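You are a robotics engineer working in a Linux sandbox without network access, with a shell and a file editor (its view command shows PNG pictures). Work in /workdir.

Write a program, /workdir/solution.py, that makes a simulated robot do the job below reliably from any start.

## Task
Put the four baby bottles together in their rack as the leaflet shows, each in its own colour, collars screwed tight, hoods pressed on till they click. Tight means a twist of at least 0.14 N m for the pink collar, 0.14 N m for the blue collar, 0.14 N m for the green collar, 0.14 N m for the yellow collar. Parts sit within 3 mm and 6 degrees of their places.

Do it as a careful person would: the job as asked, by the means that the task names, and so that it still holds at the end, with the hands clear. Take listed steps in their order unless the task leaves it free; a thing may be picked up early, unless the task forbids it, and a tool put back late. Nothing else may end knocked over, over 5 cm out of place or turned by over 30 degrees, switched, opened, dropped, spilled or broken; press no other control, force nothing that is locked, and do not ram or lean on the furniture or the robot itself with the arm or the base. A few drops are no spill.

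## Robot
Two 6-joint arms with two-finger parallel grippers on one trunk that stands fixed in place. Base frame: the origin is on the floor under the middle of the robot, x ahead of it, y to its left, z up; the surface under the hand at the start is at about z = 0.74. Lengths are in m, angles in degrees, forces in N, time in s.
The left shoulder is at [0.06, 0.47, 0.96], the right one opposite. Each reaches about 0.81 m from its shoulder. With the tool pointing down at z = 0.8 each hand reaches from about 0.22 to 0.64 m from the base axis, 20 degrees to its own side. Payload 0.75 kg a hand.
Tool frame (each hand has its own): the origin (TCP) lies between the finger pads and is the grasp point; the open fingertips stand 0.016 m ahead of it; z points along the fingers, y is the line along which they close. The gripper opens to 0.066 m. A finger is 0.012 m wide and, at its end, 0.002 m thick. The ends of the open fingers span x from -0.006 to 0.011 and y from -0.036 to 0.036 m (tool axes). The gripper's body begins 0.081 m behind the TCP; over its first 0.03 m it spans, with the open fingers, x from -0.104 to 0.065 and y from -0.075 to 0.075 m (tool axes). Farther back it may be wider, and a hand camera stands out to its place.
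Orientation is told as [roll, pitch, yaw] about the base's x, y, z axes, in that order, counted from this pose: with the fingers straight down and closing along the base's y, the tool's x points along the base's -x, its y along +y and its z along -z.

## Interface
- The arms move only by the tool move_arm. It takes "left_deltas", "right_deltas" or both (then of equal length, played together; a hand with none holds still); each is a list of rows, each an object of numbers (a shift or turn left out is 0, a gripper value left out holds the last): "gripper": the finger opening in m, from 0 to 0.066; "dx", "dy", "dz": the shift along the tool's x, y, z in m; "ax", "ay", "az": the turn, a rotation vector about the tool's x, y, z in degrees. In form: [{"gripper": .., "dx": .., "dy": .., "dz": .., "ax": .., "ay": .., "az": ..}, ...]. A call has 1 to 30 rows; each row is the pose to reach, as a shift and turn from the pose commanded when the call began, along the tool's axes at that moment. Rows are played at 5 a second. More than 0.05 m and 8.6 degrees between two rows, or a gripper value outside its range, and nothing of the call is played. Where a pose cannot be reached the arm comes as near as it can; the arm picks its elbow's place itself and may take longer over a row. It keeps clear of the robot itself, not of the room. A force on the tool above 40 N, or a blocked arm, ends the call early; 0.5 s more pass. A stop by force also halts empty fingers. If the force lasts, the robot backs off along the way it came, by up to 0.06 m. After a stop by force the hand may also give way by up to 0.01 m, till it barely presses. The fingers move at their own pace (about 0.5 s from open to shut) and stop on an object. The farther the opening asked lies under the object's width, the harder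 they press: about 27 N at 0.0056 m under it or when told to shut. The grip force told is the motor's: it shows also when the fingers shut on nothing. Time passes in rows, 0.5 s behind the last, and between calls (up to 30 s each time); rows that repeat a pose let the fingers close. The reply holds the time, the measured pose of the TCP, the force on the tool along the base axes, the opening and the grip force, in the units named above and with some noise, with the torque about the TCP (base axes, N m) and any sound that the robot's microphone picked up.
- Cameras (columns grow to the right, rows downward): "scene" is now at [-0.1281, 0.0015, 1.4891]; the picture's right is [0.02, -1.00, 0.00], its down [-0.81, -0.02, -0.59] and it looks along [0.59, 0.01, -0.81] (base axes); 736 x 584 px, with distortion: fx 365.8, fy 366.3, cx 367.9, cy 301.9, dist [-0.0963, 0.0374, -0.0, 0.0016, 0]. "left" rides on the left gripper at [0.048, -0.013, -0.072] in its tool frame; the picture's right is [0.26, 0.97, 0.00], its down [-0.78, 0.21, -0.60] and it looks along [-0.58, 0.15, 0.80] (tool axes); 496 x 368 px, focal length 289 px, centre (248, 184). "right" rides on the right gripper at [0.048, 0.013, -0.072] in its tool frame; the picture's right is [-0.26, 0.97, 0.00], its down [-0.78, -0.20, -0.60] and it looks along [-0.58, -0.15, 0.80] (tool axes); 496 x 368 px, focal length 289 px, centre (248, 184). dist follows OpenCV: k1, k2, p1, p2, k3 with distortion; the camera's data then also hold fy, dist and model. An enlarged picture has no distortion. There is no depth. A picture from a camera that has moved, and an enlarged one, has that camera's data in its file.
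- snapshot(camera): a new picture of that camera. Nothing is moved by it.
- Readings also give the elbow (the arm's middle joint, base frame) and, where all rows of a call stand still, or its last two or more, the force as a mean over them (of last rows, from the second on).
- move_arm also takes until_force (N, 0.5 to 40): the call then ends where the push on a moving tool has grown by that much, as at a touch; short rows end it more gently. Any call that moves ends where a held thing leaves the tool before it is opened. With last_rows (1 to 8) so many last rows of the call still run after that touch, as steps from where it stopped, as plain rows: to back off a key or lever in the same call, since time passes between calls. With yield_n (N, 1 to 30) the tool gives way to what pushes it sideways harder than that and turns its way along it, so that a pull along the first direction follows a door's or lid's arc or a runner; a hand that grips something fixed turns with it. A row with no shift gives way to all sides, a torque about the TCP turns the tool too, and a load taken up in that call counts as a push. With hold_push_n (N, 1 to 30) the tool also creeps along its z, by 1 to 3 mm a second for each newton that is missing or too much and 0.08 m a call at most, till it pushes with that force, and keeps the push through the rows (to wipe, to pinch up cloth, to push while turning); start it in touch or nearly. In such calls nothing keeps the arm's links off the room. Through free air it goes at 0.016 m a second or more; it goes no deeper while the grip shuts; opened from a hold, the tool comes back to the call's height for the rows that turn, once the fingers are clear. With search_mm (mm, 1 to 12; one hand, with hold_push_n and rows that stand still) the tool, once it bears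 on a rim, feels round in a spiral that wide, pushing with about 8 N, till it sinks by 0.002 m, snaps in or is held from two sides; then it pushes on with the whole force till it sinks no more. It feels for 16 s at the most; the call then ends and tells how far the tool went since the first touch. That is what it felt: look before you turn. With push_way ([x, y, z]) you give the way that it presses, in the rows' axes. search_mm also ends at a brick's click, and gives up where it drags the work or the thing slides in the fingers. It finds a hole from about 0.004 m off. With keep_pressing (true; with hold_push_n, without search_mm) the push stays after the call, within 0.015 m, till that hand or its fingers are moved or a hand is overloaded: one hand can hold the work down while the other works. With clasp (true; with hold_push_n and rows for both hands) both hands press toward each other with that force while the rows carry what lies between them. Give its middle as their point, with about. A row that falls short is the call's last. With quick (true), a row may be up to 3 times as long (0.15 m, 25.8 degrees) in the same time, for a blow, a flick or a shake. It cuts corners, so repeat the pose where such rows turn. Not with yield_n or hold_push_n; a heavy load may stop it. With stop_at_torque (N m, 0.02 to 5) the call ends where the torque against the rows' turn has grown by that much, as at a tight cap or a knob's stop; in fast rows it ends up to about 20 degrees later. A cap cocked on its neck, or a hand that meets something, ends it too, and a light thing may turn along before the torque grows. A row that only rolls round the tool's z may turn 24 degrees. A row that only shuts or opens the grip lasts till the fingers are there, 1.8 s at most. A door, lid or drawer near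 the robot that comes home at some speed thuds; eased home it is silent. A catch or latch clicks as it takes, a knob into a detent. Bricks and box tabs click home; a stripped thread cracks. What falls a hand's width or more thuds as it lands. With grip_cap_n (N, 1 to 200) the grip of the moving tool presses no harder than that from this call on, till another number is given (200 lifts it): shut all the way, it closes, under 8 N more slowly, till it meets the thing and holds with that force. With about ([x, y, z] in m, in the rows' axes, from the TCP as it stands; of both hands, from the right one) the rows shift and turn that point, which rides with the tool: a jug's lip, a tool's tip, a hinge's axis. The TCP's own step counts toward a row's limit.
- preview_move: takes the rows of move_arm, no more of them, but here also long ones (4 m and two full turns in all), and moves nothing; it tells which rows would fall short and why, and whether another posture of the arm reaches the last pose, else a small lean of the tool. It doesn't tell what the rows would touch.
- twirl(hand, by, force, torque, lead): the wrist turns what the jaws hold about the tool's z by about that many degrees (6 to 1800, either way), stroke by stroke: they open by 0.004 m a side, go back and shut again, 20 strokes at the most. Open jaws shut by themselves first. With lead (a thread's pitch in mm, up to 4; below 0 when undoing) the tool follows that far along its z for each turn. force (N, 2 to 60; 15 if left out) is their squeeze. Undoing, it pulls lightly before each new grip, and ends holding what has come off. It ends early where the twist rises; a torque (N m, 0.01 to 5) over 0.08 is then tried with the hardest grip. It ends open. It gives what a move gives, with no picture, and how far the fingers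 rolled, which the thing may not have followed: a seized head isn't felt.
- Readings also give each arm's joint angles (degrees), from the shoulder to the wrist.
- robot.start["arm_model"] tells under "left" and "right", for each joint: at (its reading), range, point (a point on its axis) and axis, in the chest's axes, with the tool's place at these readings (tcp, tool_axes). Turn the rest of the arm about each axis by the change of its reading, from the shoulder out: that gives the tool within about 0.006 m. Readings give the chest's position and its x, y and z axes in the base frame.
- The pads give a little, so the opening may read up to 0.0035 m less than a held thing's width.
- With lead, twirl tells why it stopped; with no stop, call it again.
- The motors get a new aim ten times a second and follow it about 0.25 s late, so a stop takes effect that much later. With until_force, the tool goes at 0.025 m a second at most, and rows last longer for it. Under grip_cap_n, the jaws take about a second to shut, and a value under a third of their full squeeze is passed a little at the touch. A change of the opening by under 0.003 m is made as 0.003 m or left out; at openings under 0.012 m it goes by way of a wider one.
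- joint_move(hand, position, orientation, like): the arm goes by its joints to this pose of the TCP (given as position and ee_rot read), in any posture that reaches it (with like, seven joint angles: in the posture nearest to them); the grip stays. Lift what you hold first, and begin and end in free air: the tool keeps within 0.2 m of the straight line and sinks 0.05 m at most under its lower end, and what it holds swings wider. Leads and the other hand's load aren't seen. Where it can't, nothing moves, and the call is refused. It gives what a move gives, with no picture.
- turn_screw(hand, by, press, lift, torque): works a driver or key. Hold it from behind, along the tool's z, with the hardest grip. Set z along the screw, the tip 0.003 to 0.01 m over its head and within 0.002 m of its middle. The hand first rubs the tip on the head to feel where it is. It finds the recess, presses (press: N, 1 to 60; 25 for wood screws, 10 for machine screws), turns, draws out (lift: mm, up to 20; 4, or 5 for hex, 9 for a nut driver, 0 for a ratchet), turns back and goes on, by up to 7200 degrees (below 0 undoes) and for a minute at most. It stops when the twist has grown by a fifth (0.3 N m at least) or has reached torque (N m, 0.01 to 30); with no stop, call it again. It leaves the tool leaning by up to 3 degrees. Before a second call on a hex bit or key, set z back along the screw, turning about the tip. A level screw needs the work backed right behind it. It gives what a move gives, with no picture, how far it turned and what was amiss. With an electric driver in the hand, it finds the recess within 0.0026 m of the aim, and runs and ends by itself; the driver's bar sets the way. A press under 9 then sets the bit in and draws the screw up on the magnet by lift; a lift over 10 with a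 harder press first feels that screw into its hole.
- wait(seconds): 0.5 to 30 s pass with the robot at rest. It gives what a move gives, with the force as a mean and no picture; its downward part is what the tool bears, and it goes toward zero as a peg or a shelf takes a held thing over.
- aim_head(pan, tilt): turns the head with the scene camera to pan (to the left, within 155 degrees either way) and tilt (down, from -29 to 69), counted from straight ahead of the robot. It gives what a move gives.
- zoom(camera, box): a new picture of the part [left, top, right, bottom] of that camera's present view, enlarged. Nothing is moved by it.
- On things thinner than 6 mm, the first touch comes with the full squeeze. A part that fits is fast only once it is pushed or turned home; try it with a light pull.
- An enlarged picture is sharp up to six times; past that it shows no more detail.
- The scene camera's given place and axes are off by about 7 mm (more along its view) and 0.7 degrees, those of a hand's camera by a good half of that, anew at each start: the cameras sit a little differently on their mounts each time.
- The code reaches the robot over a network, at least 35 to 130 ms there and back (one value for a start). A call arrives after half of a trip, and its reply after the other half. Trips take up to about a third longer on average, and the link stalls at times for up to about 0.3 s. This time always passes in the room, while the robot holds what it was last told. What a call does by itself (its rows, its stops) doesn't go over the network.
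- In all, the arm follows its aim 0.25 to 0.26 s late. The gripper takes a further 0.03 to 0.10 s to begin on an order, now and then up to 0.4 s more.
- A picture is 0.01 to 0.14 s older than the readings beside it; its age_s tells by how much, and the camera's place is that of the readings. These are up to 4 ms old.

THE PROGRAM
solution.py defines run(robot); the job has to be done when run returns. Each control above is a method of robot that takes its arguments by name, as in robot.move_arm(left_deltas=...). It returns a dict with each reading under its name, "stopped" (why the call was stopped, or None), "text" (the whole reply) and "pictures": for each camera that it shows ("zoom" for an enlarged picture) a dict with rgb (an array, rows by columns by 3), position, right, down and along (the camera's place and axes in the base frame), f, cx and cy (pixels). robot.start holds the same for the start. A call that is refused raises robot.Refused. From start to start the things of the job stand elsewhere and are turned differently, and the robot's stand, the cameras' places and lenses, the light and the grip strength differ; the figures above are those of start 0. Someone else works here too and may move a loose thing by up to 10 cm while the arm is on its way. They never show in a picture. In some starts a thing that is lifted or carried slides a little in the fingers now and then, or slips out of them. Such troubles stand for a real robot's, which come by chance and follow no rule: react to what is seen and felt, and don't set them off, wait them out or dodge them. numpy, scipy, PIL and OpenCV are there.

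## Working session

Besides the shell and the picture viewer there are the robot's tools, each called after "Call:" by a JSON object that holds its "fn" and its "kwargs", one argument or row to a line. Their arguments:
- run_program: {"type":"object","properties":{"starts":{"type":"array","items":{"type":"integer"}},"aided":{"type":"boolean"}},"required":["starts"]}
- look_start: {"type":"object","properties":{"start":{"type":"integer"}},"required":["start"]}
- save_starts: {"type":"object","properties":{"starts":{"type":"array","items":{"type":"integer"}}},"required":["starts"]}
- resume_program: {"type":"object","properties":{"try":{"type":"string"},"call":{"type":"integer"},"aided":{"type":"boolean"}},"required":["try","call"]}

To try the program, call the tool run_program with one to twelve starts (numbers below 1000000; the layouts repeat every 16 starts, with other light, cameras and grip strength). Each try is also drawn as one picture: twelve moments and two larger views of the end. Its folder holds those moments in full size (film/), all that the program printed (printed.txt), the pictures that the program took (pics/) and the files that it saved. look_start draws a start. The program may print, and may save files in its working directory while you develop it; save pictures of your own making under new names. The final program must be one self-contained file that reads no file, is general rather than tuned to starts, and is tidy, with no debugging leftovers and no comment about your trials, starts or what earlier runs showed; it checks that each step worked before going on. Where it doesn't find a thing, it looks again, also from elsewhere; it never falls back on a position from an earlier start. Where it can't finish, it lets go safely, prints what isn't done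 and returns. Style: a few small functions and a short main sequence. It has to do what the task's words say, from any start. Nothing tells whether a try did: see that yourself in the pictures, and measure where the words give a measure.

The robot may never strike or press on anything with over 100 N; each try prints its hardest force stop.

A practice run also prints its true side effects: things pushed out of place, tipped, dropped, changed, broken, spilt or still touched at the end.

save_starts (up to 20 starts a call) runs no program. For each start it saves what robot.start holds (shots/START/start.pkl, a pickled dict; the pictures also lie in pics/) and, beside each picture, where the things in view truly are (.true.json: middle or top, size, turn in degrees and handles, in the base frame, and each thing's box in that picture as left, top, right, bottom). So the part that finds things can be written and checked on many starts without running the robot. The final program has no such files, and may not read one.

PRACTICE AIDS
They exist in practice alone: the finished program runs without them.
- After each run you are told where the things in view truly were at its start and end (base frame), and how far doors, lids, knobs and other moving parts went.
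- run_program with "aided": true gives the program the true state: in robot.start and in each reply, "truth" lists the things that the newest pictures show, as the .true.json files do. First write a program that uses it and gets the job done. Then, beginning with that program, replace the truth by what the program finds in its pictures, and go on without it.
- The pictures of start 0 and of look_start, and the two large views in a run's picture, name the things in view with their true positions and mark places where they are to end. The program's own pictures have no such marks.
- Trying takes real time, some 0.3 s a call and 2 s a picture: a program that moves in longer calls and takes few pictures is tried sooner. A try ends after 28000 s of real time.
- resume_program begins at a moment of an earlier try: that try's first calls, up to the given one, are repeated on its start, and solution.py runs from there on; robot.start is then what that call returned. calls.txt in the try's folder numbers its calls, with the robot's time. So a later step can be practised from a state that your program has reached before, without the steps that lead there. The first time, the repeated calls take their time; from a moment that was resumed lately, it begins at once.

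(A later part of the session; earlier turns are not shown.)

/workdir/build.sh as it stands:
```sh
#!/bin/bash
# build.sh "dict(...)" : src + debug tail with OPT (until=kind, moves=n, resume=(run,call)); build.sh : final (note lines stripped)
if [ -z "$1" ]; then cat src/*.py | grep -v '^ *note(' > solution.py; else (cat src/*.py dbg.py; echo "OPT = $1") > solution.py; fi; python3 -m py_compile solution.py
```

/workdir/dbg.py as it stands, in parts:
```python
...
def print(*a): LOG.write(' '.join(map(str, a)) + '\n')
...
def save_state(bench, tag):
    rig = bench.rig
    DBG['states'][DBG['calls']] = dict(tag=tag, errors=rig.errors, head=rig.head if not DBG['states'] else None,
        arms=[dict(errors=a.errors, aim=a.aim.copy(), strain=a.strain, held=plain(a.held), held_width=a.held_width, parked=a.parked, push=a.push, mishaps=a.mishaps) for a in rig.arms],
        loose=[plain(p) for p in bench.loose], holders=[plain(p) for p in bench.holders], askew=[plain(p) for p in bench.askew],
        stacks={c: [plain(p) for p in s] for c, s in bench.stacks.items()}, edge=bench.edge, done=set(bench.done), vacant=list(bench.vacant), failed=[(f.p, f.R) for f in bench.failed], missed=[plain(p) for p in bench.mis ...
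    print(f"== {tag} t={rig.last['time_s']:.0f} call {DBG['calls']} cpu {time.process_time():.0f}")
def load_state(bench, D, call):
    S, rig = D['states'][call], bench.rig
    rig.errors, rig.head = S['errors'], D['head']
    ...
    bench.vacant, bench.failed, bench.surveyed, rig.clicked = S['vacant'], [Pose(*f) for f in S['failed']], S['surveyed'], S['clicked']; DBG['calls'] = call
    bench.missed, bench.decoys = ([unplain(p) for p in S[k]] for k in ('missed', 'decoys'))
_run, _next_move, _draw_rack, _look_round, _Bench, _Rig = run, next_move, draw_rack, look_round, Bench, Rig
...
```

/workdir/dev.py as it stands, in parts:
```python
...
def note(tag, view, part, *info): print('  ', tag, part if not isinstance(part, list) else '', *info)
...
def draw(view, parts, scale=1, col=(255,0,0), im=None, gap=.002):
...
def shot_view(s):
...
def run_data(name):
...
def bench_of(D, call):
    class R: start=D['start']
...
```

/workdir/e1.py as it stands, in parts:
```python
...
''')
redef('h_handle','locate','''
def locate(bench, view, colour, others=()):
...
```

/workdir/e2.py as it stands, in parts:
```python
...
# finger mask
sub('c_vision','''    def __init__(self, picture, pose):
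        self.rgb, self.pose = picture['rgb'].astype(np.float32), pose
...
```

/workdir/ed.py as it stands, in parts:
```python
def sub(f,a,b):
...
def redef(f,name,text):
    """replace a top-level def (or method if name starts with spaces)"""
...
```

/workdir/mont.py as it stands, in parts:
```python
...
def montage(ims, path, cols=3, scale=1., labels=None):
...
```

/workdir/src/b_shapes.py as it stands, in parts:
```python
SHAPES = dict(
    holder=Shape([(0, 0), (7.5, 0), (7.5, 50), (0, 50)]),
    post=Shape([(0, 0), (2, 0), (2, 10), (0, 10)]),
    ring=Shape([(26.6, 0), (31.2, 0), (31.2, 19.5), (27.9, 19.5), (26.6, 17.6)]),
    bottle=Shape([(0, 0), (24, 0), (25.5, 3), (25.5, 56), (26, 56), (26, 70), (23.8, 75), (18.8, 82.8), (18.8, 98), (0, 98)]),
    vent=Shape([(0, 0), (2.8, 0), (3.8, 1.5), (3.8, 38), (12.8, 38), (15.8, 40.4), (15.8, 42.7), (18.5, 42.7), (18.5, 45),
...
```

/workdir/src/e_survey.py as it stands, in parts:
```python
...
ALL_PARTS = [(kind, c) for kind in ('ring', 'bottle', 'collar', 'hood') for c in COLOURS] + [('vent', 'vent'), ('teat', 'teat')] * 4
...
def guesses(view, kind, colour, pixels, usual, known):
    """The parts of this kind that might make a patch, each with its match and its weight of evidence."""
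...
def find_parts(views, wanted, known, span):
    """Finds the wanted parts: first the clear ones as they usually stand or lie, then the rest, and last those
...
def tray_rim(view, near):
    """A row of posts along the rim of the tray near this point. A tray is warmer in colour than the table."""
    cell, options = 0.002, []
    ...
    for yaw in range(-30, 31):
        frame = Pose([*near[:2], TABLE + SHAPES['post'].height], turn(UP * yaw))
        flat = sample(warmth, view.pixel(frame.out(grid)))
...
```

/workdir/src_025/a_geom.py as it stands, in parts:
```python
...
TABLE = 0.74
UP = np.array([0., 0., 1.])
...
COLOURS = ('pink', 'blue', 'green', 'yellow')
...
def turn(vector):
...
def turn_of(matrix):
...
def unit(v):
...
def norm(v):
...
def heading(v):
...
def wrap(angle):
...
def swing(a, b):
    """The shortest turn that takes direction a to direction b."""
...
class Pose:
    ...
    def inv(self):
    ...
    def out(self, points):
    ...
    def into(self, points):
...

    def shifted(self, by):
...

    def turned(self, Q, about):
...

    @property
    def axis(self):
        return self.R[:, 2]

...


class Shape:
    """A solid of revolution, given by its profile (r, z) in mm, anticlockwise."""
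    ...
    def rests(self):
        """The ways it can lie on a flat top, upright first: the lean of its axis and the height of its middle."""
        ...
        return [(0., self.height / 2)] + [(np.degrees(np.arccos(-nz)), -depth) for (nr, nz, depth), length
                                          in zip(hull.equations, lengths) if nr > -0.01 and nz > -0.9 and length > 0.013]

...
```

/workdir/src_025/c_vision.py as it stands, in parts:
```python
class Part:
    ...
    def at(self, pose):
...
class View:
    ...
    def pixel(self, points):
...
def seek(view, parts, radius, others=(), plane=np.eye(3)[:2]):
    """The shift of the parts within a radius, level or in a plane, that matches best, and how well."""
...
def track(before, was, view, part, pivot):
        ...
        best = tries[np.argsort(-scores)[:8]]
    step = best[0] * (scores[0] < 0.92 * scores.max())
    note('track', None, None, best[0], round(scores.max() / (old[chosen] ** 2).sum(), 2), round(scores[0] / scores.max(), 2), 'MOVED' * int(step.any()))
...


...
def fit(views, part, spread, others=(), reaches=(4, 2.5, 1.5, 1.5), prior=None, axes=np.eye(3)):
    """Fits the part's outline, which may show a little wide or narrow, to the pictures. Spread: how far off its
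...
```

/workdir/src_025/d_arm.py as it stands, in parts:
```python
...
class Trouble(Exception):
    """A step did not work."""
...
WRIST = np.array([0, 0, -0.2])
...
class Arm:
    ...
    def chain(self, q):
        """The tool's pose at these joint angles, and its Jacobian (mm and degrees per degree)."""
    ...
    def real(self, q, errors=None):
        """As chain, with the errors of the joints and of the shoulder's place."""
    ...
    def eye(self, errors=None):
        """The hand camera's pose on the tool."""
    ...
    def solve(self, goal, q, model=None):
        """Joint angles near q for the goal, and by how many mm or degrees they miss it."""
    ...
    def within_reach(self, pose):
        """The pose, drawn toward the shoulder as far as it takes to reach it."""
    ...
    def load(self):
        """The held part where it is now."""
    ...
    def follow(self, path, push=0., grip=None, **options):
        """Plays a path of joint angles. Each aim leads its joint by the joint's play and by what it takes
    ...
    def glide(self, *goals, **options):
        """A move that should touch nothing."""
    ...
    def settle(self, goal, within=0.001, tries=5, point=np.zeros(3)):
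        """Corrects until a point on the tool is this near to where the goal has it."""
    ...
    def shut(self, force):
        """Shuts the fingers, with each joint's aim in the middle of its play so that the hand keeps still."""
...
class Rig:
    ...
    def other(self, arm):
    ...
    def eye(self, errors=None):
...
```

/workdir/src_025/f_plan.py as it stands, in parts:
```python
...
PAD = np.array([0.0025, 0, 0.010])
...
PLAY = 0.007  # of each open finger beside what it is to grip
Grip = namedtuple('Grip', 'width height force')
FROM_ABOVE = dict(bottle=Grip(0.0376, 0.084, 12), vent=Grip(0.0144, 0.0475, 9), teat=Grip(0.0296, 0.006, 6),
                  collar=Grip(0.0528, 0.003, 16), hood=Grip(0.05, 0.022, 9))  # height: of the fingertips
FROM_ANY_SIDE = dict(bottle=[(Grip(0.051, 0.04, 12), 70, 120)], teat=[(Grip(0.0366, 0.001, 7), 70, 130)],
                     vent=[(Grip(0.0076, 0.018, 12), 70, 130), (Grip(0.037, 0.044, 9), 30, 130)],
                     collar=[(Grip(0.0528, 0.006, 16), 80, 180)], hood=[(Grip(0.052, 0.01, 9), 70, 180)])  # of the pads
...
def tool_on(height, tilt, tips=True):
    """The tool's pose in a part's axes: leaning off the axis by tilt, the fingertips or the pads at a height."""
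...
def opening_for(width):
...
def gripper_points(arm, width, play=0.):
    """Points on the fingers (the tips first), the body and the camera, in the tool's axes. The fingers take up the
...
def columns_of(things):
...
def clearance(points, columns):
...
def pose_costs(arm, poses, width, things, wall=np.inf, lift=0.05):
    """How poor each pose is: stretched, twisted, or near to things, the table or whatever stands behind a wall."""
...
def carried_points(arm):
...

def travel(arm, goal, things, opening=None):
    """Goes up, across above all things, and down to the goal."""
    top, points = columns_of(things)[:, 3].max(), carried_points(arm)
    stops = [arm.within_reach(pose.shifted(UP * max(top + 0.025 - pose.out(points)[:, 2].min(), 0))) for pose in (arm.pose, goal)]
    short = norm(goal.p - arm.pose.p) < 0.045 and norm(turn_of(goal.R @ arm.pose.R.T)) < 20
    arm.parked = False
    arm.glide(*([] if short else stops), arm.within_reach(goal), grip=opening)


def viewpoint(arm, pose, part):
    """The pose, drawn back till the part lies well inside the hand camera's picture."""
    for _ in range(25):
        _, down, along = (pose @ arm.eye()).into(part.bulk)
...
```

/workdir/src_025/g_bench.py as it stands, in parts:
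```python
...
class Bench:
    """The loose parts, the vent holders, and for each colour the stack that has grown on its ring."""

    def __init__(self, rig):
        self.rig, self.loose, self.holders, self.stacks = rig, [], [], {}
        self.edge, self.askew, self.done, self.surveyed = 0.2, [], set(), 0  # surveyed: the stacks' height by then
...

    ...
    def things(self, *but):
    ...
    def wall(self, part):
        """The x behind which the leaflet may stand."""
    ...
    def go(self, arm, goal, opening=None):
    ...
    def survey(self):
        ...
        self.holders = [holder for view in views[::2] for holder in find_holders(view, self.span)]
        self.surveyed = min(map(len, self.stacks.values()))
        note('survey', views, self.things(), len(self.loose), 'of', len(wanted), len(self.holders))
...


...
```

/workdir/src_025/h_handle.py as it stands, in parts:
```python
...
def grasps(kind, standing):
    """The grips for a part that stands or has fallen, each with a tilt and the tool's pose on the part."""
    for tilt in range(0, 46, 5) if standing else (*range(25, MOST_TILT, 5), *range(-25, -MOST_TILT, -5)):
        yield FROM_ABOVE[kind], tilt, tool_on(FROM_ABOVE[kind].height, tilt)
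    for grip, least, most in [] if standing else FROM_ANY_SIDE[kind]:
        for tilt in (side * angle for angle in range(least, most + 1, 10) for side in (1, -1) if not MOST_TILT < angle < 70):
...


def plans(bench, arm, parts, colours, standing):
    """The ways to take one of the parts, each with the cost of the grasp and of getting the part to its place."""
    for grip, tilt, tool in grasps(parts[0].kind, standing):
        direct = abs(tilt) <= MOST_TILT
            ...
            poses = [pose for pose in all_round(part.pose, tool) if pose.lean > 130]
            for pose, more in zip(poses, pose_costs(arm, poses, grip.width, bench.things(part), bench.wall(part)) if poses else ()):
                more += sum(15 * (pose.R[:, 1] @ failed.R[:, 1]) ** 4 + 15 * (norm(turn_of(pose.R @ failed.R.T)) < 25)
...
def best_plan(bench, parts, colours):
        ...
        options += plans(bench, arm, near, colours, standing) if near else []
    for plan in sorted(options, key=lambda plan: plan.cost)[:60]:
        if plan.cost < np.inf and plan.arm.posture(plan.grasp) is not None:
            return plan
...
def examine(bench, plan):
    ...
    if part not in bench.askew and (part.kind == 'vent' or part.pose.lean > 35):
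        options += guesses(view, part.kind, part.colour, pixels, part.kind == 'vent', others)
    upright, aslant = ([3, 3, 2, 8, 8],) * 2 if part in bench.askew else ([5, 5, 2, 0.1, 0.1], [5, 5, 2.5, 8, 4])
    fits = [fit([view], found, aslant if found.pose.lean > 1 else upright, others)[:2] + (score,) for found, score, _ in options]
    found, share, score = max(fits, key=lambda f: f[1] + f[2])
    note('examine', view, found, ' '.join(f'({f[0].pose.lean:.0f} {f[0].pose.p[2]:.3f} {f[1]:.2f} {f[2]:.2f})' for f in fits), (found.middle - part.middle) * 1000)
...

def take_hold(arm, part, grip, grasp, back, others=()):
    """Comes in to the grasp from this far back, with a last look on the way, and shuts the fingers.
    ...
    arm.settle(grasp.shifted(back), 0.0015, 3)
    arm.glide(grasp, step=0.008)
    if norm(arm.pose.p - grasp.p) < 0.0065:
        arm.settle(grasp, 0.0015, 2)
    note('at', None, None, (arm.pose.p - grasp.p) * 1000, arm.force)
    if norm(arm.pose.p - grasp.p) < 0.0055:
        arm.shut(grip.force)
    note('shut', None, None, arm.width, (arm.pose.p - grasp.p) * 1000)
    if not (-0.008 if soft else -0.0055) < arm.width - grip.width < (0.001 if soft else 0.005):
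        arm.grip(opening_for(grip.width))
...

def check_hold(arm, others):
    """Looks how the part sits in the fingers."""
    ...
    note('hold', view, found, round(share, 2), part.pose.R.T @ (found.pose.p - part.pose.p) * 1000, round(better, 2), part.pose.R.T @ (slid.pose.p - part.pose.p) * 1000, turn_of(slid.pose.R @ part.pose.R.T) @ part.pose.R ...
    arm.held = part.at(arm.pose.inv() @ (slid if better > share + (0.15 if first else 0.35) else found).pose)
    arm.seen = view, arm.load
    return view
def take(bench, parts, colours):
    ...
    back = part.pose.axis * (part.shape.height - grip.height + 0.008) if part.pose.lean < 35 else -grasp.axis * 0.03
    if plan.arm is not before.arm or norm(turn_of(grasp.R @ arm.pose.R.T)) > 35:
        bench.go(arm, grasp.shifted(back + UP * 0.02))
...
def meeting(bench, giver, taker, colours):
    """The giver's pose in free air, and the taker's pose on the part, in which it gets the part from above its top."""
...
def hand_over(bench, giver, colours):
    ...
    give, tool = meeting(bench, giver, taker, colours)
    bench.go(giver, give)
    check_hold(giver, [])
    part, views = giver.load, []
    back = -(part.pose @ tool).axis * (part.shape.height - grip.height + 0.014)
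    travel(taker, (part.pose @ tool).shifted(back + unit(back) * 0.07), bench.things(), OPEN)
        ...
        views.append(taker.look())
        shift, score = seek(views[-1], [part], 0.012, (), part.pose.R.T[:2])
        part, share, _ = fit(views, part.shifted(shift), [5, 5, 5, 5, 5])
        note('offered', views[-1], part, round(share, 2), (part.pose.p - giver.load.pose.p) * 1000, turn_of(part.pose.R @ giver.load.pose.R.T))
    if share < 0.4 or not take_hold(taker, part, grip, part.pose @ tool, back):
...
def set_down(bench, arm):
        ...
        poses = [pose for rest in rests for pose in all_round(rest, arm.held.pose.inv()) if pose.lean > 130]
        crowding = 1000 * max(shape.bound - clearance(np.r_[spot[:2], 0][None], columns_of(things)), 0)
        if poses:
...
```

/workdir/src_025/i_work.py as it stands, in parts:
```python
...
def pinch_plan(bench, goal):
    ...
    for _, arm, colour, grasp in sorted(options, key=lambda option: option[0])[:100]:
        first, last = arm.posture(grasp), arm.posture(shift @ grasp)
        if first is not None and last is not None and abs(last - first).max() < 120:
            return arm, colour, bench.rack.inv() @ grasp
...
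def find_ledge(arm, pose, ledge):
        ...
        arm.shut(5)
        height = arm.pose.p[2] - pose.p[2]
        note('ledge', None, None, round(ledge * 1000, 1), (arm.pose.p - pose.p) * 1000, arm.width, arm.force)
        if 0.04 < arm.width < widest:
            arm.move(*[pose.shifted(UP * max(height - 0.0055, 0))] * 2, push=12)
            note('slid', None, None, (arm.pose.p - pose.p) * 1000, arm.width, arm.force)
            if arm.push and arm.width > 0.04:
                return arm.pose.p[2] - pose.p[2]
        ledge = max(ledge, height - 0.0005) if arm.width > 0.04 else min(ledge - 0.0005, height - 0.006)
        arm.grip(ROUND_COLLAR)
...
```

View /workdir/v/a.png

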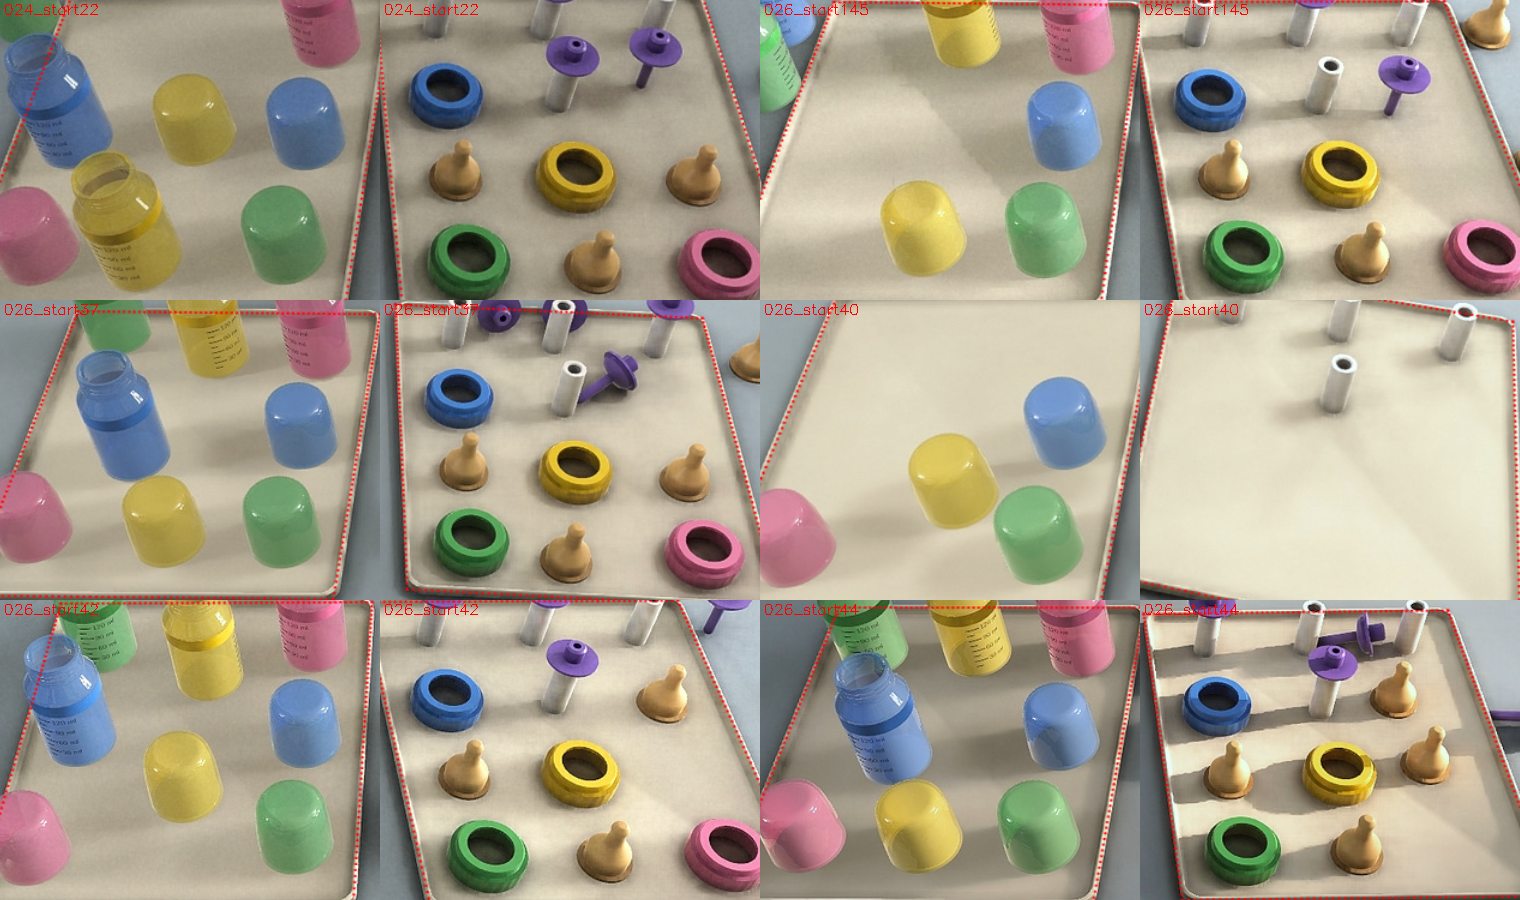

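```bash
cd /workdir && python3 - <<'E'
from ed import *
sub('b_shapes', "post=Shape([(0, 0), (2, 0), (2, 10), (0, 10)])", "post=Shape([(0, 0), (4, 0), (4, 9), (0, 9)])")
sub('a_geom', "length > 0.013", "length > 0.011")
# rims
sub('g_bench', '''    """The loose parts, the vent holders, and for each colour the stack that has grown on its ring."""''',
 '''    """The loose parts, the vent holders, the trays' rims, and for each colour the stack that has grown on its ring."""''')
sub('g_bench', "self.rig, self.loose, self.holders, self.stacks = rig, [], [], {}", "self.rig, self.loose, self.holders, self.rims, self.stacks = rig, [], [], [], {}")
sub('g_bench', '''    @property
    def span(self):''', '''    def rims_near(self, point):
        return [post for post in self.rims if norm((post.pose.p - point)[:2]) < 0.07]

    @property
    def span(self):''')
sub('g_bench', "        self.surveyed = min(", "        self.rims = [post for view, y in zip(views[1:], (0.3, -0.3)) for post in tray_rim(view, (self.edge + 0.2, y))]\n        self.surveyed = min(")
sub('e_survey', "Pose([*near[:2], TABLE", "Pose([*near, TABLE")
sub('h_handle', '''            for pose, more in zip(poses, pose_costs(arm, poses, grip.width, bench.things(part), bench.wall(part)) if poses else ()):''',
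'''            for pose, more in zip(poses, pose_costs(arm, poses, grip.width, obstacles[part], bench.wall(part)) if poses else ()):''')
sub('h_handle', '''    for grip, tilt, tool in grasps(parts[0].kind, standing):''', '''    obstacles = {part: bench.things(part) + bench.rims_near(part.middle) for part in parts}
    for grip, tilt, tool in grasps(parts[0].kind, standing):''')
sub('h_handle', '''        yield FROM_ABOVE[kind], tilt, tool_on(FROM_ABOVE[kind].height, tilt)
''', '''        for grip in [FROM_ABOVE[kind], *OVER_RIM.get(kind, ())]:
            yield grip, tilt, tool_on(grip.height, tilt)
''')
sub('f_plan', "FROM_ANY_SIDE =", "OVER_RIM = dict(teat=[Grip(0.0296, 0.008, 6)], collar=[Grip(0.0528, 0.008, 16)])\nFROM_ANY_SIDE =")
sub('f_plan', "Grip(0.037, 0.044, 9), 30, 130)", "Grip(0.037, 0.044, 9), 30, 180)")
sub('h_handle', "clearance(np.r_[spot[:2], 0][None], columns_of(things)), 0)", "clearance(np.r_[spot[:2], 0][None], columns_of(things + bench.rims_near(spot))), 0)")
sub('h_handle', "options += guesses(view, part.kind, part.colour, pixels, part.kind == 'vent', others)", "options += guesses(view, part.kind, part.colour, pixels, False, others)")
# joint limits
redef('d_arm', '    posture', '''
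    def bent(self, goal):
        """Joint angles for the goal with the elbow up and the wrist bent, and by how much they miss it."""
        q = np.array([self.zero[0], 25, 70, 0, 70, 0.])
        q[0] += self.axes[0, 2] * wrap(heading(goal.out(WRIST) - self.shoulder) - heading(self.chain(q)[0].p - self.shoulder))
        pose, J = self.chain(q)
        q[5] = heading(swing(goal.axis, pose.axis) @ goal.R[:, 0] @ pose.R) * (J[3:, 5] @ pose.axis)
        q, miss = self.solve(goal, q)
        q[5] = wrap(q[5])
        return q, miss

    def posture(self, goal):
        """As bent, if the arm can take these angles; else None."""
        q, miss = self.bent(goal)
        fits = miss < 1 and q[4] > 10 and abs(q[3]) < 125 and (q == np.clip(q, *self.limits.T)).all()
        return q if fits else None

    def sweep(self, start, goal):
        """The most that a joint turns between two poses; inf if the arm cannot take them."""
        first, last = self.posture(start), self.posture(goal)
        return np.inf if first is None or last is None else abs(last - first).max()
''')
redef('d_arm', '    line', '''
    def line(self, goals, step, anew):
        """Joint angles along straight lines through the goals. Anew: in the posture that suits the last goal."""
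        path = [self.q]
        for goal in goals:
            first = path[-1]
            start = self.real(first)[0]
            angle = norm(turn_of(goal.R @ start.R.T))
            last, miss = self.solve(goal, self.bent(goals[-1] if anew else goal)[0] if anew or angle > 21 else first)
            if miss > 3:
                raise Trouble('a pose is out of reach')
            count = int(max(norm(goal.p - start.p) / step, abs(last - first).max() / 7, angle / 7)) + 1
            for share in np.arange(1, count + 1) / count:
                q = first + share * (last - first)
                path.append(self.solve(self.within_reach(Pose(start.p + share * (goal.p - start.p), self.real(q)[0].R)), q)[0])
        return np.clip(path, *self.limits.T)
''')
redef('d_arm', '    move', '''
    def move(self, *goals, step=0.035, anew=False, **options):
        return self.follow(self.line(goals, step, anew), **options)
''')
redef('f_plan', 'travel', '''
def travel(arm, goal, things, opening=None):
    """Goes up, across above all things, and down to the goal."""
    top, points, goal = columns_of(things)[:, 3].max(), carried_points(arm), arm.within_reach(goal)
    up, over = (arm.within_reach(pose.shifted(UP * max(top + 0.025 - pose.out(points)[:, 2].min(), 0))) for pose in (arm.pose, goal))
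    arm.parked = False
    if norm(goal.p - arm.pose.p) < 0.045 and arm.sweep(arm.pose, goal) < 30:
        return arm.glide(goal, grip=opening)
    if up.p[2] > arm.pose.p[2] + 0.005:
        arm.glide(up)
    arm.glide(over, goal, grip=opening, anew=True)
''')
sub('i_work', '''        first, last = arm.posture(grasp), arm.posture(shift @ grasp)
        if first is not None and last is not None and abs(last - first).max() < 120:''', '''        if arm.sweep(grasp, shift @ grasp) < 120:''')
sub('h_handle', "        if plan.cost < np.inf and plan.arm.posture(plan.grasp) is not None:", "        if plan.cost < np.inf and plan.arm.sweep(plan.grasp.shifted(UP * 0.05), plan.grasp) < 60:")
sub('h_handle', "sorted(options, key=lambda plan: plan.cost)[:60]", "sorted(options, key=lambda plan: plan.cost)[:150]")
sub('h_handle', "    if plan.arm is not before.arm or norm(turn_of(grasp.R @ arm.pose.R.T)) > 35:", "    if plan.arm is not before.arm or arm.sweep(arm.pose, grasp) > 50:")
# teat flange
sub('h_handle', '''    arm.glide(grasp, step=0.008)
    if norm(arm.pose.p - grasp.p) < 0.0065:
        arm.settle(grasp, 0.0015, 2)
    note('at', None, None, (arm.pose.p - grasp.p) * 1000, arm.force)
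    if norm(arm.pose.p - grasp.p) < 0.0055:
        arm.shut(grip.force)
    note('shut', None, None, arm.width, (arm.pose.p - grasp.p) * 1000)
''', '''    close_in(arm, grip, grasp)
    if soft and arm.width > grip.width + 0.001:  # the fingertips have caught its flange
        grasp, found = (thing.shifted(unit(back) * 0.003) for thing in (grasp, found))
        arm.grip(opening_for(grip.width), grip_cap_n=200)
        close_in(arm, grip, grasp)
''')
sub('h_handle', '''def take_hold(''', '''def close_in(arm, grip, grasp):
    """Goes to the grasp, and shuts the fingers if nothing has kept them from it."""
    arm.glide(grasp, step=0.008)
    if norm(arm.pose.p - grasp.p) < 0.0065:
        arm.settle(grasp, 0.0015, 2)
    note('at', None, None, (arm.pose.p - grasp.p) * 1000, arm.force)
    if norm(arm.pose.p - grasp.p) < 0.0055:
        arm.shut(grip.force)
    note('shut', None, None, arm.width, (arm.pose.p - grasp.p) * 1000)


def take_hold(''')
# swung parts
sub('c_vision', "    step = best[0] * (scores[0] < 0.92 * scores.max())", "    step = best[0] * (scores.max() > max(scores[0] / 0.92, 0.3 * (old[chosen] ** 2).sum()))")
sub('h_handle', '''    arm.held = part.at(arm.pose.inv() @ (slid if better > share + (0.15 if first else 0.35) else found).pose)
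''', '''    if better > share + (0.15 if first else 0.35):
        found, share = slid, better
    if share < 0.35 and not first:
        found = swung(view, part, arm.pose @ Pose(PAD)) or found
    arm.held = part.at(arm.pose.inv() @ found.pose)
''')
sub('h_handle', '''def check_hold(''', '''def swung(view, part, pads):
    """The part as it shows if it has swung far round between the pads; else None."""
    options = [part.at(part.pose.turned(turn(pads.R[:, 1] * angle), pads.p)) for angle in range(-120, 121, 10)]
    found = sorted(((*seek(view, [option], 0.016, (), pads.R.T[::2]), option) for option in options), key=lambda f: -f[1])
    fits = [fit([view], option.shifted(shift), [3, 1, 3, 2, 6], axes=option.pose.R) for shift, score, option in found[:4] if score > 0.6]
    note('swung', None, None, [(round(norm(turn_of(f[0].pose.R @ part.pose.R.T))), round(f[1], 2)) for f in fits], [round(f[1], 2) for f in found[:4]])
    return max([(None, 0.6), *fits], key=lambda f: f[1])[0]


def check_hold(''')
sub('h_handle', '''    bench.go(giver, give)
    check_hold(giver, [])
    part, views = giver.load, []
''', '''    axis = giver.held.pose.axis
    bench.go(giver, give)
    check_hold(giver, [])
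    part, views = giver.load, []
    if axis @ giver.held.pose.axis < 0.95:
        raise Trouble(f'the {part} has swung round in the fingers')
''')
sub('h_handle', '''        shift, score = seek(views[-1], [part], 0.012, (), part.pose.R.T[:2])
        part, share, _ = fit(views, part.shifted(shift), [5, 5, 5, 5, 5])
''', '''        starts = [giver.load.shifted(part.pose.axis * along) for along in (-0.004, 0, 0.004)]
        starts = [start.shifted(seek(views[-1], [start], 0.012, (), part.pose.R.T[:2])[0]) for start in starts]
        part, share, _ = max((fit(views, start, [5, 5, 5, 5, 5]) for start in [part, *starts]), key=lambda f: f[1])
''')
sub('i_work', '''            if arm.push and arm.width > 0.04:
                return arm.pose.p[2] - pose.p[2]
        ledge = max(ledge, height - 0.0005) if arm.width > 0.04 else''', '''            height = arm.pose.p[2] - pose.p[2]
            if arm.push and arm.width > (0.043 if height > 0.0035 else 0.04):
                return height
        ledge = max(ledge, height - 0.0005) if arm.width > 0.043 else''')
E
./build.sh "dict()" && python3 lint.py | grep -v "unused local"
cat > t53.py <<'E'
from dev import *
import time
for k,s in SHAPES.items(): print(k,np.round(s.rests(),3).tolist())
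D=run_data('026_start145'); ims=[]
v0=shot_view(D['shots'][91]); v1=shot_view(D['shots'][92]); held=v1.tool.inv()@v1.parts[0].pose
for i in (93,99,102):
    v=shot_view(D['shots'][i]); part=v1.parts[0].at(v.tool@held); t=time.time()
    f=swung(v,part,v.tool@Pose(PAD)); print(time.time()-t, f and (v.tool.inv()@f.pose).lean, f and v.tool.into(f.pose.p)*1000)
    ims.append(draw(v,[f or part]))
for i in (106,107,108):
    v=shot_view(D['shots'][i]); part=v.parts[0]; t=time.time()
    pixels = v.pixel(part.bulk + np.array(list(itertools.product(np.arange(-0.03, 0.03, 0.0025), repeat=2))) @ np.eye(3)[:2])
    fits=[fit([v],f,[5,5,2.5,8,4] if f.pose.lean>1 else [5,5,2,.1,.1])[:2]+(s,) for f,s,_ in guesses(v,'vent','vent',pixels,False,[])]
    print(time.time()-t,' '.join(f'({f[0].pose.lean:.0f} {f[0].middle} {f[1]:.2f} {f[2]:.2f})' for f in fits))
    ims.append(draw(v,[max(fits,key=lambda f:f[1]+f[2])[0]]))
montage(ims,'v/a.png',3)
V=[shot_view(D['shots'][i]) for i in (103,104,105)]
b=bench_of(D,min(c for c in D['states'] if c>=362)); known=sum(b.stacks.values(),[]); w=list(ALL_PARTS)
for p in known: w.remove((p.kind,p.colour))
for p in find_parts(V,w,known,b.span):
    if p.kind=='vent' or p.pose.lean>1: print(p,p.middle,p.pose.lean)
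E
python3 t53.py
```

```text
unused globals {'os', '_Bench'}
holder [[0.0, 0.025], [90.0, 0.008], [180.0, 0.025]]
post [[0.0, 0.004]]
ring [[0.0, 0.01], [90.0, 0.031], [180.0, 0.01]]
bottle [[0.0, 0.049], [89.459, 0.026], [180.0, 0.049], [90.0, 0.026], [104.421, 0.03]]
vent [[0.0, 0.028], [70.364, 0.012], [180.0, 0.028], [139.103, 0.025]]
teat [[0.0, 0.021], [109.16, 0.011]]
collar [[0.0, 0.01], [180.0, 0.01], [90.0, 0.026]]
hood [[0.0, 0.025], [93.071, 0.025], [180.0, 0.025]]
   swung None [(68, np.float64(0.62)), (81, np.float64(0.59)), (31, np.float64(0.54)), (87, np.float64(0.6))] [np.float64(1.0), np.float64(1.0), np.float64(0.96), np.float64(0.84)]
0.15449905395507812 12.886457412755394 [ 3.65  1.28 15.53]
   swung None [(68, np.float64(0.7)), (38, np.float64(0.61)), (58, np.float64(0.66)), (41, np.float64(0.7))] [np.float64(1.0), np.float64(0.98), np.float64(0.97), np.float64(0.8)]
0.15375256538391113 12.095452758156075 [ 3.78  0.36 17.42]
   swung None [(63, np.float64(0.9)), (49, np.float64(0.91)), (69, np.float64(0.93)), (46, np.float64(0.95))] [np.float64(0.97), np.float64(0.95), np.float64(0.92), np.float64(0.85)]
0.1518847942352295 34.782149624932025 [24.9   0.92 17.85]
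0.2690279483795166 (0 [ 0.49 -0.38  0.78] 0.16 0.35) (97 [ 0.55 -0.39  0.76] 0.81 0.61) (180 [ 0.53 -0.38  0.77] 0.94 1.00) (173 [ 0.53 -0.39  0.77] 0.81 0.66)
0.28326916694641113 (0 [ 0.51 -0.38  0.78] 0.20 0.40) (0 [ 0.52 -0.38  0.76] 0.45 0.48) (73 [ 0.54 -0.39  0.76] 0.63 0.87) (179 [ 0.53 -0.39  0.77] 0.92 1.00) (138 [ 0.52 -0.38  0.77] 0.77 0.96)
0.2956385612487793 (0 [ 0.53 -0.38  0.78] 0.25 0.39) (0 [ 0.53 -0.38  0.76] 0.95 0.45) (60 [ 0.54 -0.37  0.75] 0.30 0.51) (179 [ 0.53 -0.38  0.77] 1.00 1.00) (159 [ 0.52 -0.38  0.77] 1.00 0.60)
vent [ 0.49 -0.36  0.78] 0.0
```

View /workdir/v/a.png

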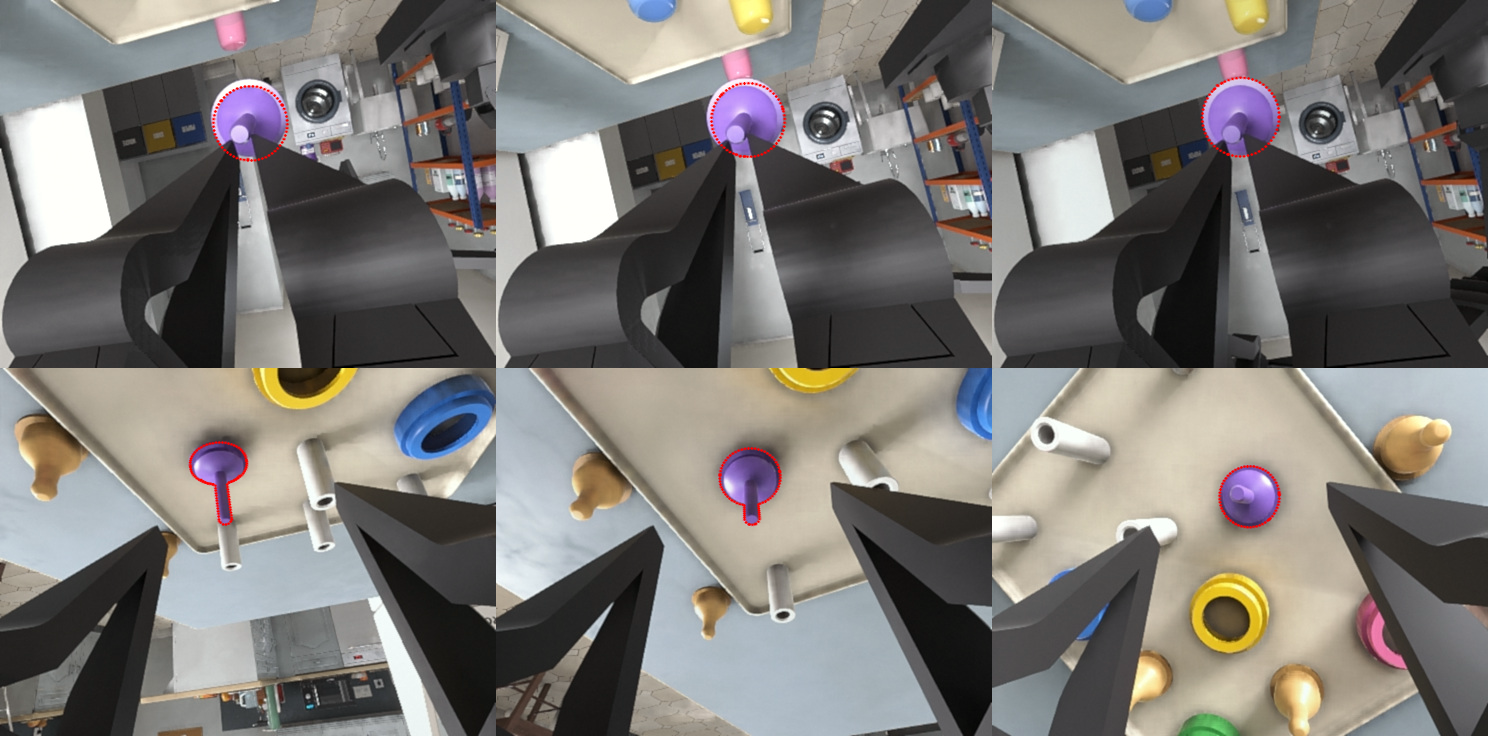

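```bash
cd /workdir && python3 - <<'E'
from ed import *
sub('h_handle', "0.016, (), pads.R.T[::2])", "0.016, (), option.pose.R.T[::2] * [[0.25], [1]])")
sub('h_handle', "option.shifted(shift), [3, 1, 3, 2, 6]", "option.shifted(shift), [1.5, 1, 3, 2, 3]")
sub('h_handle', "key=lambda f: f[1] + f[2])", "key=lambda f: f[1] + f[2] - 0.1 * (f[0].pose.lean > 120))")
E
python3 t53.py | sed -n 9,14p | cut -c1-150; cat > t54.py <<'E'
from dev import *
for r in sorted(glob.glob('runs/02[4-6]_*/data.pkl')):
    n=r.split('/')[1]; D=run_data(n); out=[]
    for i,s in enumerate(D['shots']):
        if s['tag']!='examine' or s['parts'][0][0]!='vent' or (n.endswith('145') and i>130): continue
        v=shot_view(s); part=v.parts[0]
        pixels = v.pixel(part.bulk + np.array(list(itertools.product(np.arange(-0.03, 0.03, 0.0025), repeat=2))) @ np.eye(3)[:2])
        fits=[fit([v],f,[5,5,2.5,8,4] if f.pose.lean>1 else [5,5,2,.1,.1])[:2]+(s,) for f,s,_ in guesses(v,'vent','vent',pixels,False,[])]
        key=lambda f:f[1]+f[2]-.1*(f[0].pose.lean>120)
        fits.sort(key=lambda f:-key(f))
        if len(fits)>1: out.append(f'{part.pose.lean:.0f}>{fits[0][0].pose.lean:.0f}({key(fits[0])-key(fits[1]):.2f}/{fits[1][0].pose.lean:.0f})')
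    print(n,*out)
E
python3 t54.py
```

```text
   swung None [(68, np.float64(0.59)), (61, np.float64(0.65)), (81, np.float64(0.6))] [np.float64(0.99), np.float64(0.88), np.float64(0.66), np.float6
0.11736845970153809 18.905450604421564 [ 7.65  0.22 18.5 ]
   swung None [(68, np.float64(0.69)), (63, np.float64(0.67)), (80, np.float64(0.55))] [np.float64(1.0), np.float64(0.83), np.float64(0.69), np.float6
0.11088705062866211 12.134804900330803 [ 4.    0.28 17.07]
   swung None [(69, np.float64(0.94)), (65, np.float64(0.86)), (78, np.float64(0.91))] [np.float64(1.0), np.float64(0.81), np.float64(0.7), np.float64
0.11159110069274902 11.102414343847133 [ 7.23  1.13 11.9 ]
024_start19 0>0(0.09/0) 0>0(0.08/0) 0>0(0.41/0) 0>0(0.23/0)
024_start20 0>0(0.06/0) 0>0(0.34/0) 0>0(0.04/0) 79>79(0.40/144)
024_start22 0>0(0.12/0) 0>0(0.15/0) 0>0(0.35/0) 0>0(0.18/0) 0>0(0.18/0)
024_start46 0>0(0.14/0) 0>0(0.20/0) 0>0(0.20/0) 0>0(0.34/0)
025_start31 0>0(0.22/0) 0>0(0.06/0) 0>0(0.38/0) 0>0(0.45/0)
025_start34 0>0(0.02/0) 0>0(0.24/0) 0>0(0.04/0) 0>0(0.04/0) 0>0(0.61/0)
025_start35 0>0(0.16/0) 0>0(0.02/0) 0>0(0.27/0) 0>0(0.40/0)
025_start39 0>0(0.20/0) 0>0(0.01/0) 0>0(0.07/0) 0>0(0.18/0) 0>145(0.06/78) 0>0(0.36/0)
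026_start145 0>0(0.02/0) 0>0(0.07/0) 0>0(0.00/0) 0>66(0.14/140) 0>0(0.40/0) 74>64(0.56/168) 96>180(0.42/97) 64>179(0.20/138) 0>179(0.40/159) 80>179(0.40/97) 68>179(0.21/68) 0>180(0.70/0) 97>180(0.41/98) 62>179(0.24/145) 0>179(0.36/158) 97>180(0.62/172) 67>179(0.16/145) 0>180(0.49/0)
026_start36 0>0(0.14/0) 0>0(0.59/0) 0>0(0.00/0) 0>0(0.20/0) 80>79(0.60/143)
026_start37 0>0(0.38/0) 71>72(0.41/142) 70>69(0.45/132) 15>0(0.13/67) 69>69(0.10/139) 70>70(0.53/141)
026_start40 0>0(0.17/0) 0>0(0.15/0) 69>69(0.66/126) 70>70(0.53/127) 70>70(0.55/143) 70>70(0.20/135) 71>71(0.10/144) 70>70(0.53/134) 70>70(0.04/141) 71>71(0.26/151) 70>70(0.39/127) 71>72(0.27/149) 71>71(0.39/130) 70>70(0.27/152)
026_start41 0>0(0.14/0) 0>0(0.10/0) 0>0(0.35/0) 72>72(0.80/132) 71>71(1.09/0)
026_start42 0>0(0.15/0) 0>0(0.41/0) 0>0(0.15/0) 0>0(0.41/0)
026_start43 0>0(0.09/0) 0>0(0.41/0) 0>0(0.41/0) 70>70(0.34/125)
026_start44 0>0(0.21/0) 0>0(0.53/0) 70>70(0.36/128) 70>70(0.38/139) 72>72(0.10/139) 70>70(0.38/129) 70>70(0.41/113) 70>71(0.29/140)
```

```bash
cd /workdir && python3 - <<'E'
from ed import *
sub('h_handle', "- 0.1 * (f[0].pose.lean > 120))", "- 0.15 * (f[0].pose.lean > 120))")
sub('dbg', "surveyed=bench.surveyed,", "surveyed=bench.surveyed, rims=np.array([p.pose.p for p in bench.rims]),")
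sub('dbg', "    bench.missed, bench.decoys = (", "    bench.rims = [Part('post', None, Pose(p)) for p in S.get('rims', [])]; bench.surveyed *= 'rims' in S\n    bench.missed, bench.decoys = (")
E
cat > t55.py <<'E'
from dev import *
import time
_note=note
def prep(n,call):
    D=run_data(n); c=max(k for k in D['states'] if k<=call); b=bench_of(D,c)
    V=[shot_view(s) for s in pickle.load(open('surveys.pkl','rb'))[n]['sets'][0]]
    b.rims=[p for v,y in zip(V[1:],(.3,-.3)) for p in tray_rim(v,(b.edge+.2,y))]
    return D,b
def note(*a): pass
def show(b,parts,cols):
    t=time.time(); p=best_plan(b,parts,cols); pts=p.grasp.out(gripper_points(p.arm,p.grip.width,PLAY))
    print(f'  {p.part} {p.part.middle} {p.arm.side} cost {p.cost:.1f} {p.grip} lean {180-p.grasp.lean:.0f} tilt {180-(p.part.pose.inv()@p.grasp).lean:.0f} y-dir {heading(p.grasp.R[:,1]):.0f} rim {1000*clearance(pts,columns_of(b.rims_near(p.part.middle))):.1f} q {p.arm.posture(p.grasp).round()} {time.time()-t:.1f}s'); return p
for n,call in (('026_start36',300),('026_start40',281),('026_start41',290),('026_start44',290)):
    D,b=prep(n,call); print(n)
    for part in b.loose:
        if part.kind in ('teat','collar','vent') and (part.kind=='vent' or clearance(part.pose.p[None],columns_of(b.rims))<.035): show(b,[part],COLOURS)
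D,b=prep('026_start145',362)
b.loose=[p for p in b.loose if p.kind!='vent']
for lean,h in ((180,.028),(139,.025),(139,.025)):
    v=Part('vent','vent',Pose([.529,-.384,.744+h],turn(UP*np.random.rand()*360)@turn([0,lean,0]))@Pose(-SHAPES['vent'].middle))
    p=show(b,[v],['pink']); g=p.arm; g.held=v.at(p.grasp.inv()@v.pose); g.width=p.grip.width
    note=_note; meeting(b,g,b.rig.other(g),['pink']); note=lambda *a:0
note=_note; g.held=v.at(Pose([.004,0,.015],turn([0,-12,0]))); g.width=.0067; meeting(b,g,b.rig.other(g),['pink'])
E
python3 t55.py
```

```text
   tray None 126 [0.47 0.35 0.75] -1.0
   tray None 150 [ 0.46 -0.23  0.75] -1.0
026_start36
  pink collar [ 0.34 -0.33  0.75] right cost 17.2 Grip(width=0.0528, height=0.008, force=16) lean 15 tilt 15 y-dir 135 rim 1.9 q [ 24.  17. 138.  27.  12. -55.] 1.7s
  green collar [ 0.35 -0.17  0.75] right cost 7.0 Grip(width=0.0528, height=0.003, force=16) lean 10 tilt 10 y-dir 75 rim 10.8 q [ 52.  32. 107. -16.  37.  72.] 3.0s
  teat [ 0.43 -0.39  0.76] right cost 2.7 Grip(width=0.0296, height=0.006, force=6) lean 10 tilt 10 y-dir 180 rim 16.0 q [   9.   28.  114.   15.   37. -101.] 1.4s
  vent [ 0.54 -0.36  0.76] right cost 11.8 Grip(width=0.0144, height=0.0475, force=9) lean 40 tilt 30 y-dir -30 rim 11.3 q [ -3.  37. 107.  69.  38.  51.] 0.9s
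   tray None 118 [0.46 0.35 0.75] 0.0
   tray None 153 [ 0.46 -0.22  0.75] 1.0
026_start40
  pink collar [ 0.37 -0.39  0.75] right cost 62.9 Grip(width=0.0528, height=0.003, force=16) lean 20 tilt 20 y-dir 165 rim 14.2 q [   3.   20.  134.   47.   25. -119.] 1.4s
  teat [ 0.34 -0.24  0.76] right cost 3.4 Grip(width=0.0296, height=0.006, force=6) lean 10 tilt 10 y-dir 90 rim 11.6 q [ 43.  22. 125. -14.  24.  51.] 2.6s
  vent [ 0.59 -0.16  0.76] right cost 25.1 Grip(width=0.037, height=0.044, force=9) lean 24 tilt 50 y-dir -40 rim 12.3 q [ 32.  47.  77. -10.  31. 163.] 0.9s
   tray None 143 [0.46 0.21 0.75] 0.0
   tray None 151 [ 0.46 -0.37  0.75] 0.0
026_start41
  teat [ 0.44 -0.54  0.76] right cost 2.7 Grip(width=0.0296, height=0.006, force=6) lean 10 tilt 10 y-dir 15 rim 13.7 q [ -7.  28. 114. -12.  35.  81.] 1.4s
  teat [ 0.58 -0.53  0.76] right cost 14.9 Grip(width=0.0296, height=0.006, force=6) lean 45 tilt 45 y-dir 135 rim 3.0 q [ -22.   45.   94.   72.   44. -120.] 1.4s
   tray None 121 [0.54 0.31 0.75] -1.0
   tray None 127 [ 0.57 -0.27  0.75] 0.0
026_start44
  pink collar [ 0.46 -0.43  0.75] right cost 69.1 Grip(width=0.0528, height=0.003, force=16) lean 35 tilt 35 y-dir 180 rim 21.1 q [ -11.   37.  105.   41.   55. -129.] 1.0s
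  vent [ 0.58 -0.43  0.76] right cost 9.4 Grip(width=0.0144, height=0.0475, force=9) lean 40 tilt 30 y-dir -30 rim 30.5 q [-12.  43.  94.  56.  47.  67.] 0.6s
  vent [ 0.67 -0.31  0.76] right cost 43.4 Grip(width=0.037, height=0.044, force=9) lean 17 tilt 80 y-dir -175 rim 11.6 q [ 19.  65.  40. -17.  65. -67.] 0.6s
   tray None 119 [0.52 0.26 0.75] -1.0
   tray None 134 [ 0.51 -0.32  0.75] 0.0
  vent [ 0.53 -0.38  0.77] right cost 25.5 Grip(width=0.037, height=0.044, force=9) lean 0 tilt 180 y-dir 118 rim 26.0 q [ 10.  42.  85.   2.  53. -17.] 0.3s
   meeting vent 12.2 180 20 160 [ 38.06  37.55  81.26 102.23  52.64 -44.08] [ 30.63  26.63 103.02 105.39  56.36  35.89]
  vent [ 0.53 -0.38  0.77] right cost 26.1 Grip(width=0.037, height=0.044, force=9) lean 1 tilt 140 y-dir 72 rim 28.2 q [10. 41. 87.  2. 53. 28.] 0.3s
   meeting vent 8.9 140 10 139 [ 37.21  39.28  64.89  72.29  60.36 102.68] [ 32.93  19.64 102.15  95.82  44.33 -13.25]
  vent [ 0.53 -0.38  0.77] right cost 26.2 Grip(width=0.037, height=0.044, force=9) lean 1 tilt 140 y-dir 136 rim 36.4 q [ 10.  43.  84.   2.  53. -35.] 0.3s
   meeting vent 6.6 140 10 139 [ 39.73  33.2   73.9   73.25  47.55 -90.63] [ 32.75  20.15 103.25 100.5   45.83 -32.47]
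   meeting vent 7.0 168 40 128 [  34.93   28.69   85.47   82.6    50.75 -103.84] [31.94 23.78 91.78 69.84 50.67 82.15]
```

```bash
cd /workdir && ./build.sh "dict()" && python3 lint.py | grep -v "unused local"; du -sh runs; df -h . | tail -1
```

```text
unused globals {'os', '_Bench'}
2.0G	runs
/dev/vda        252G  3.5G   78G   5% /
```

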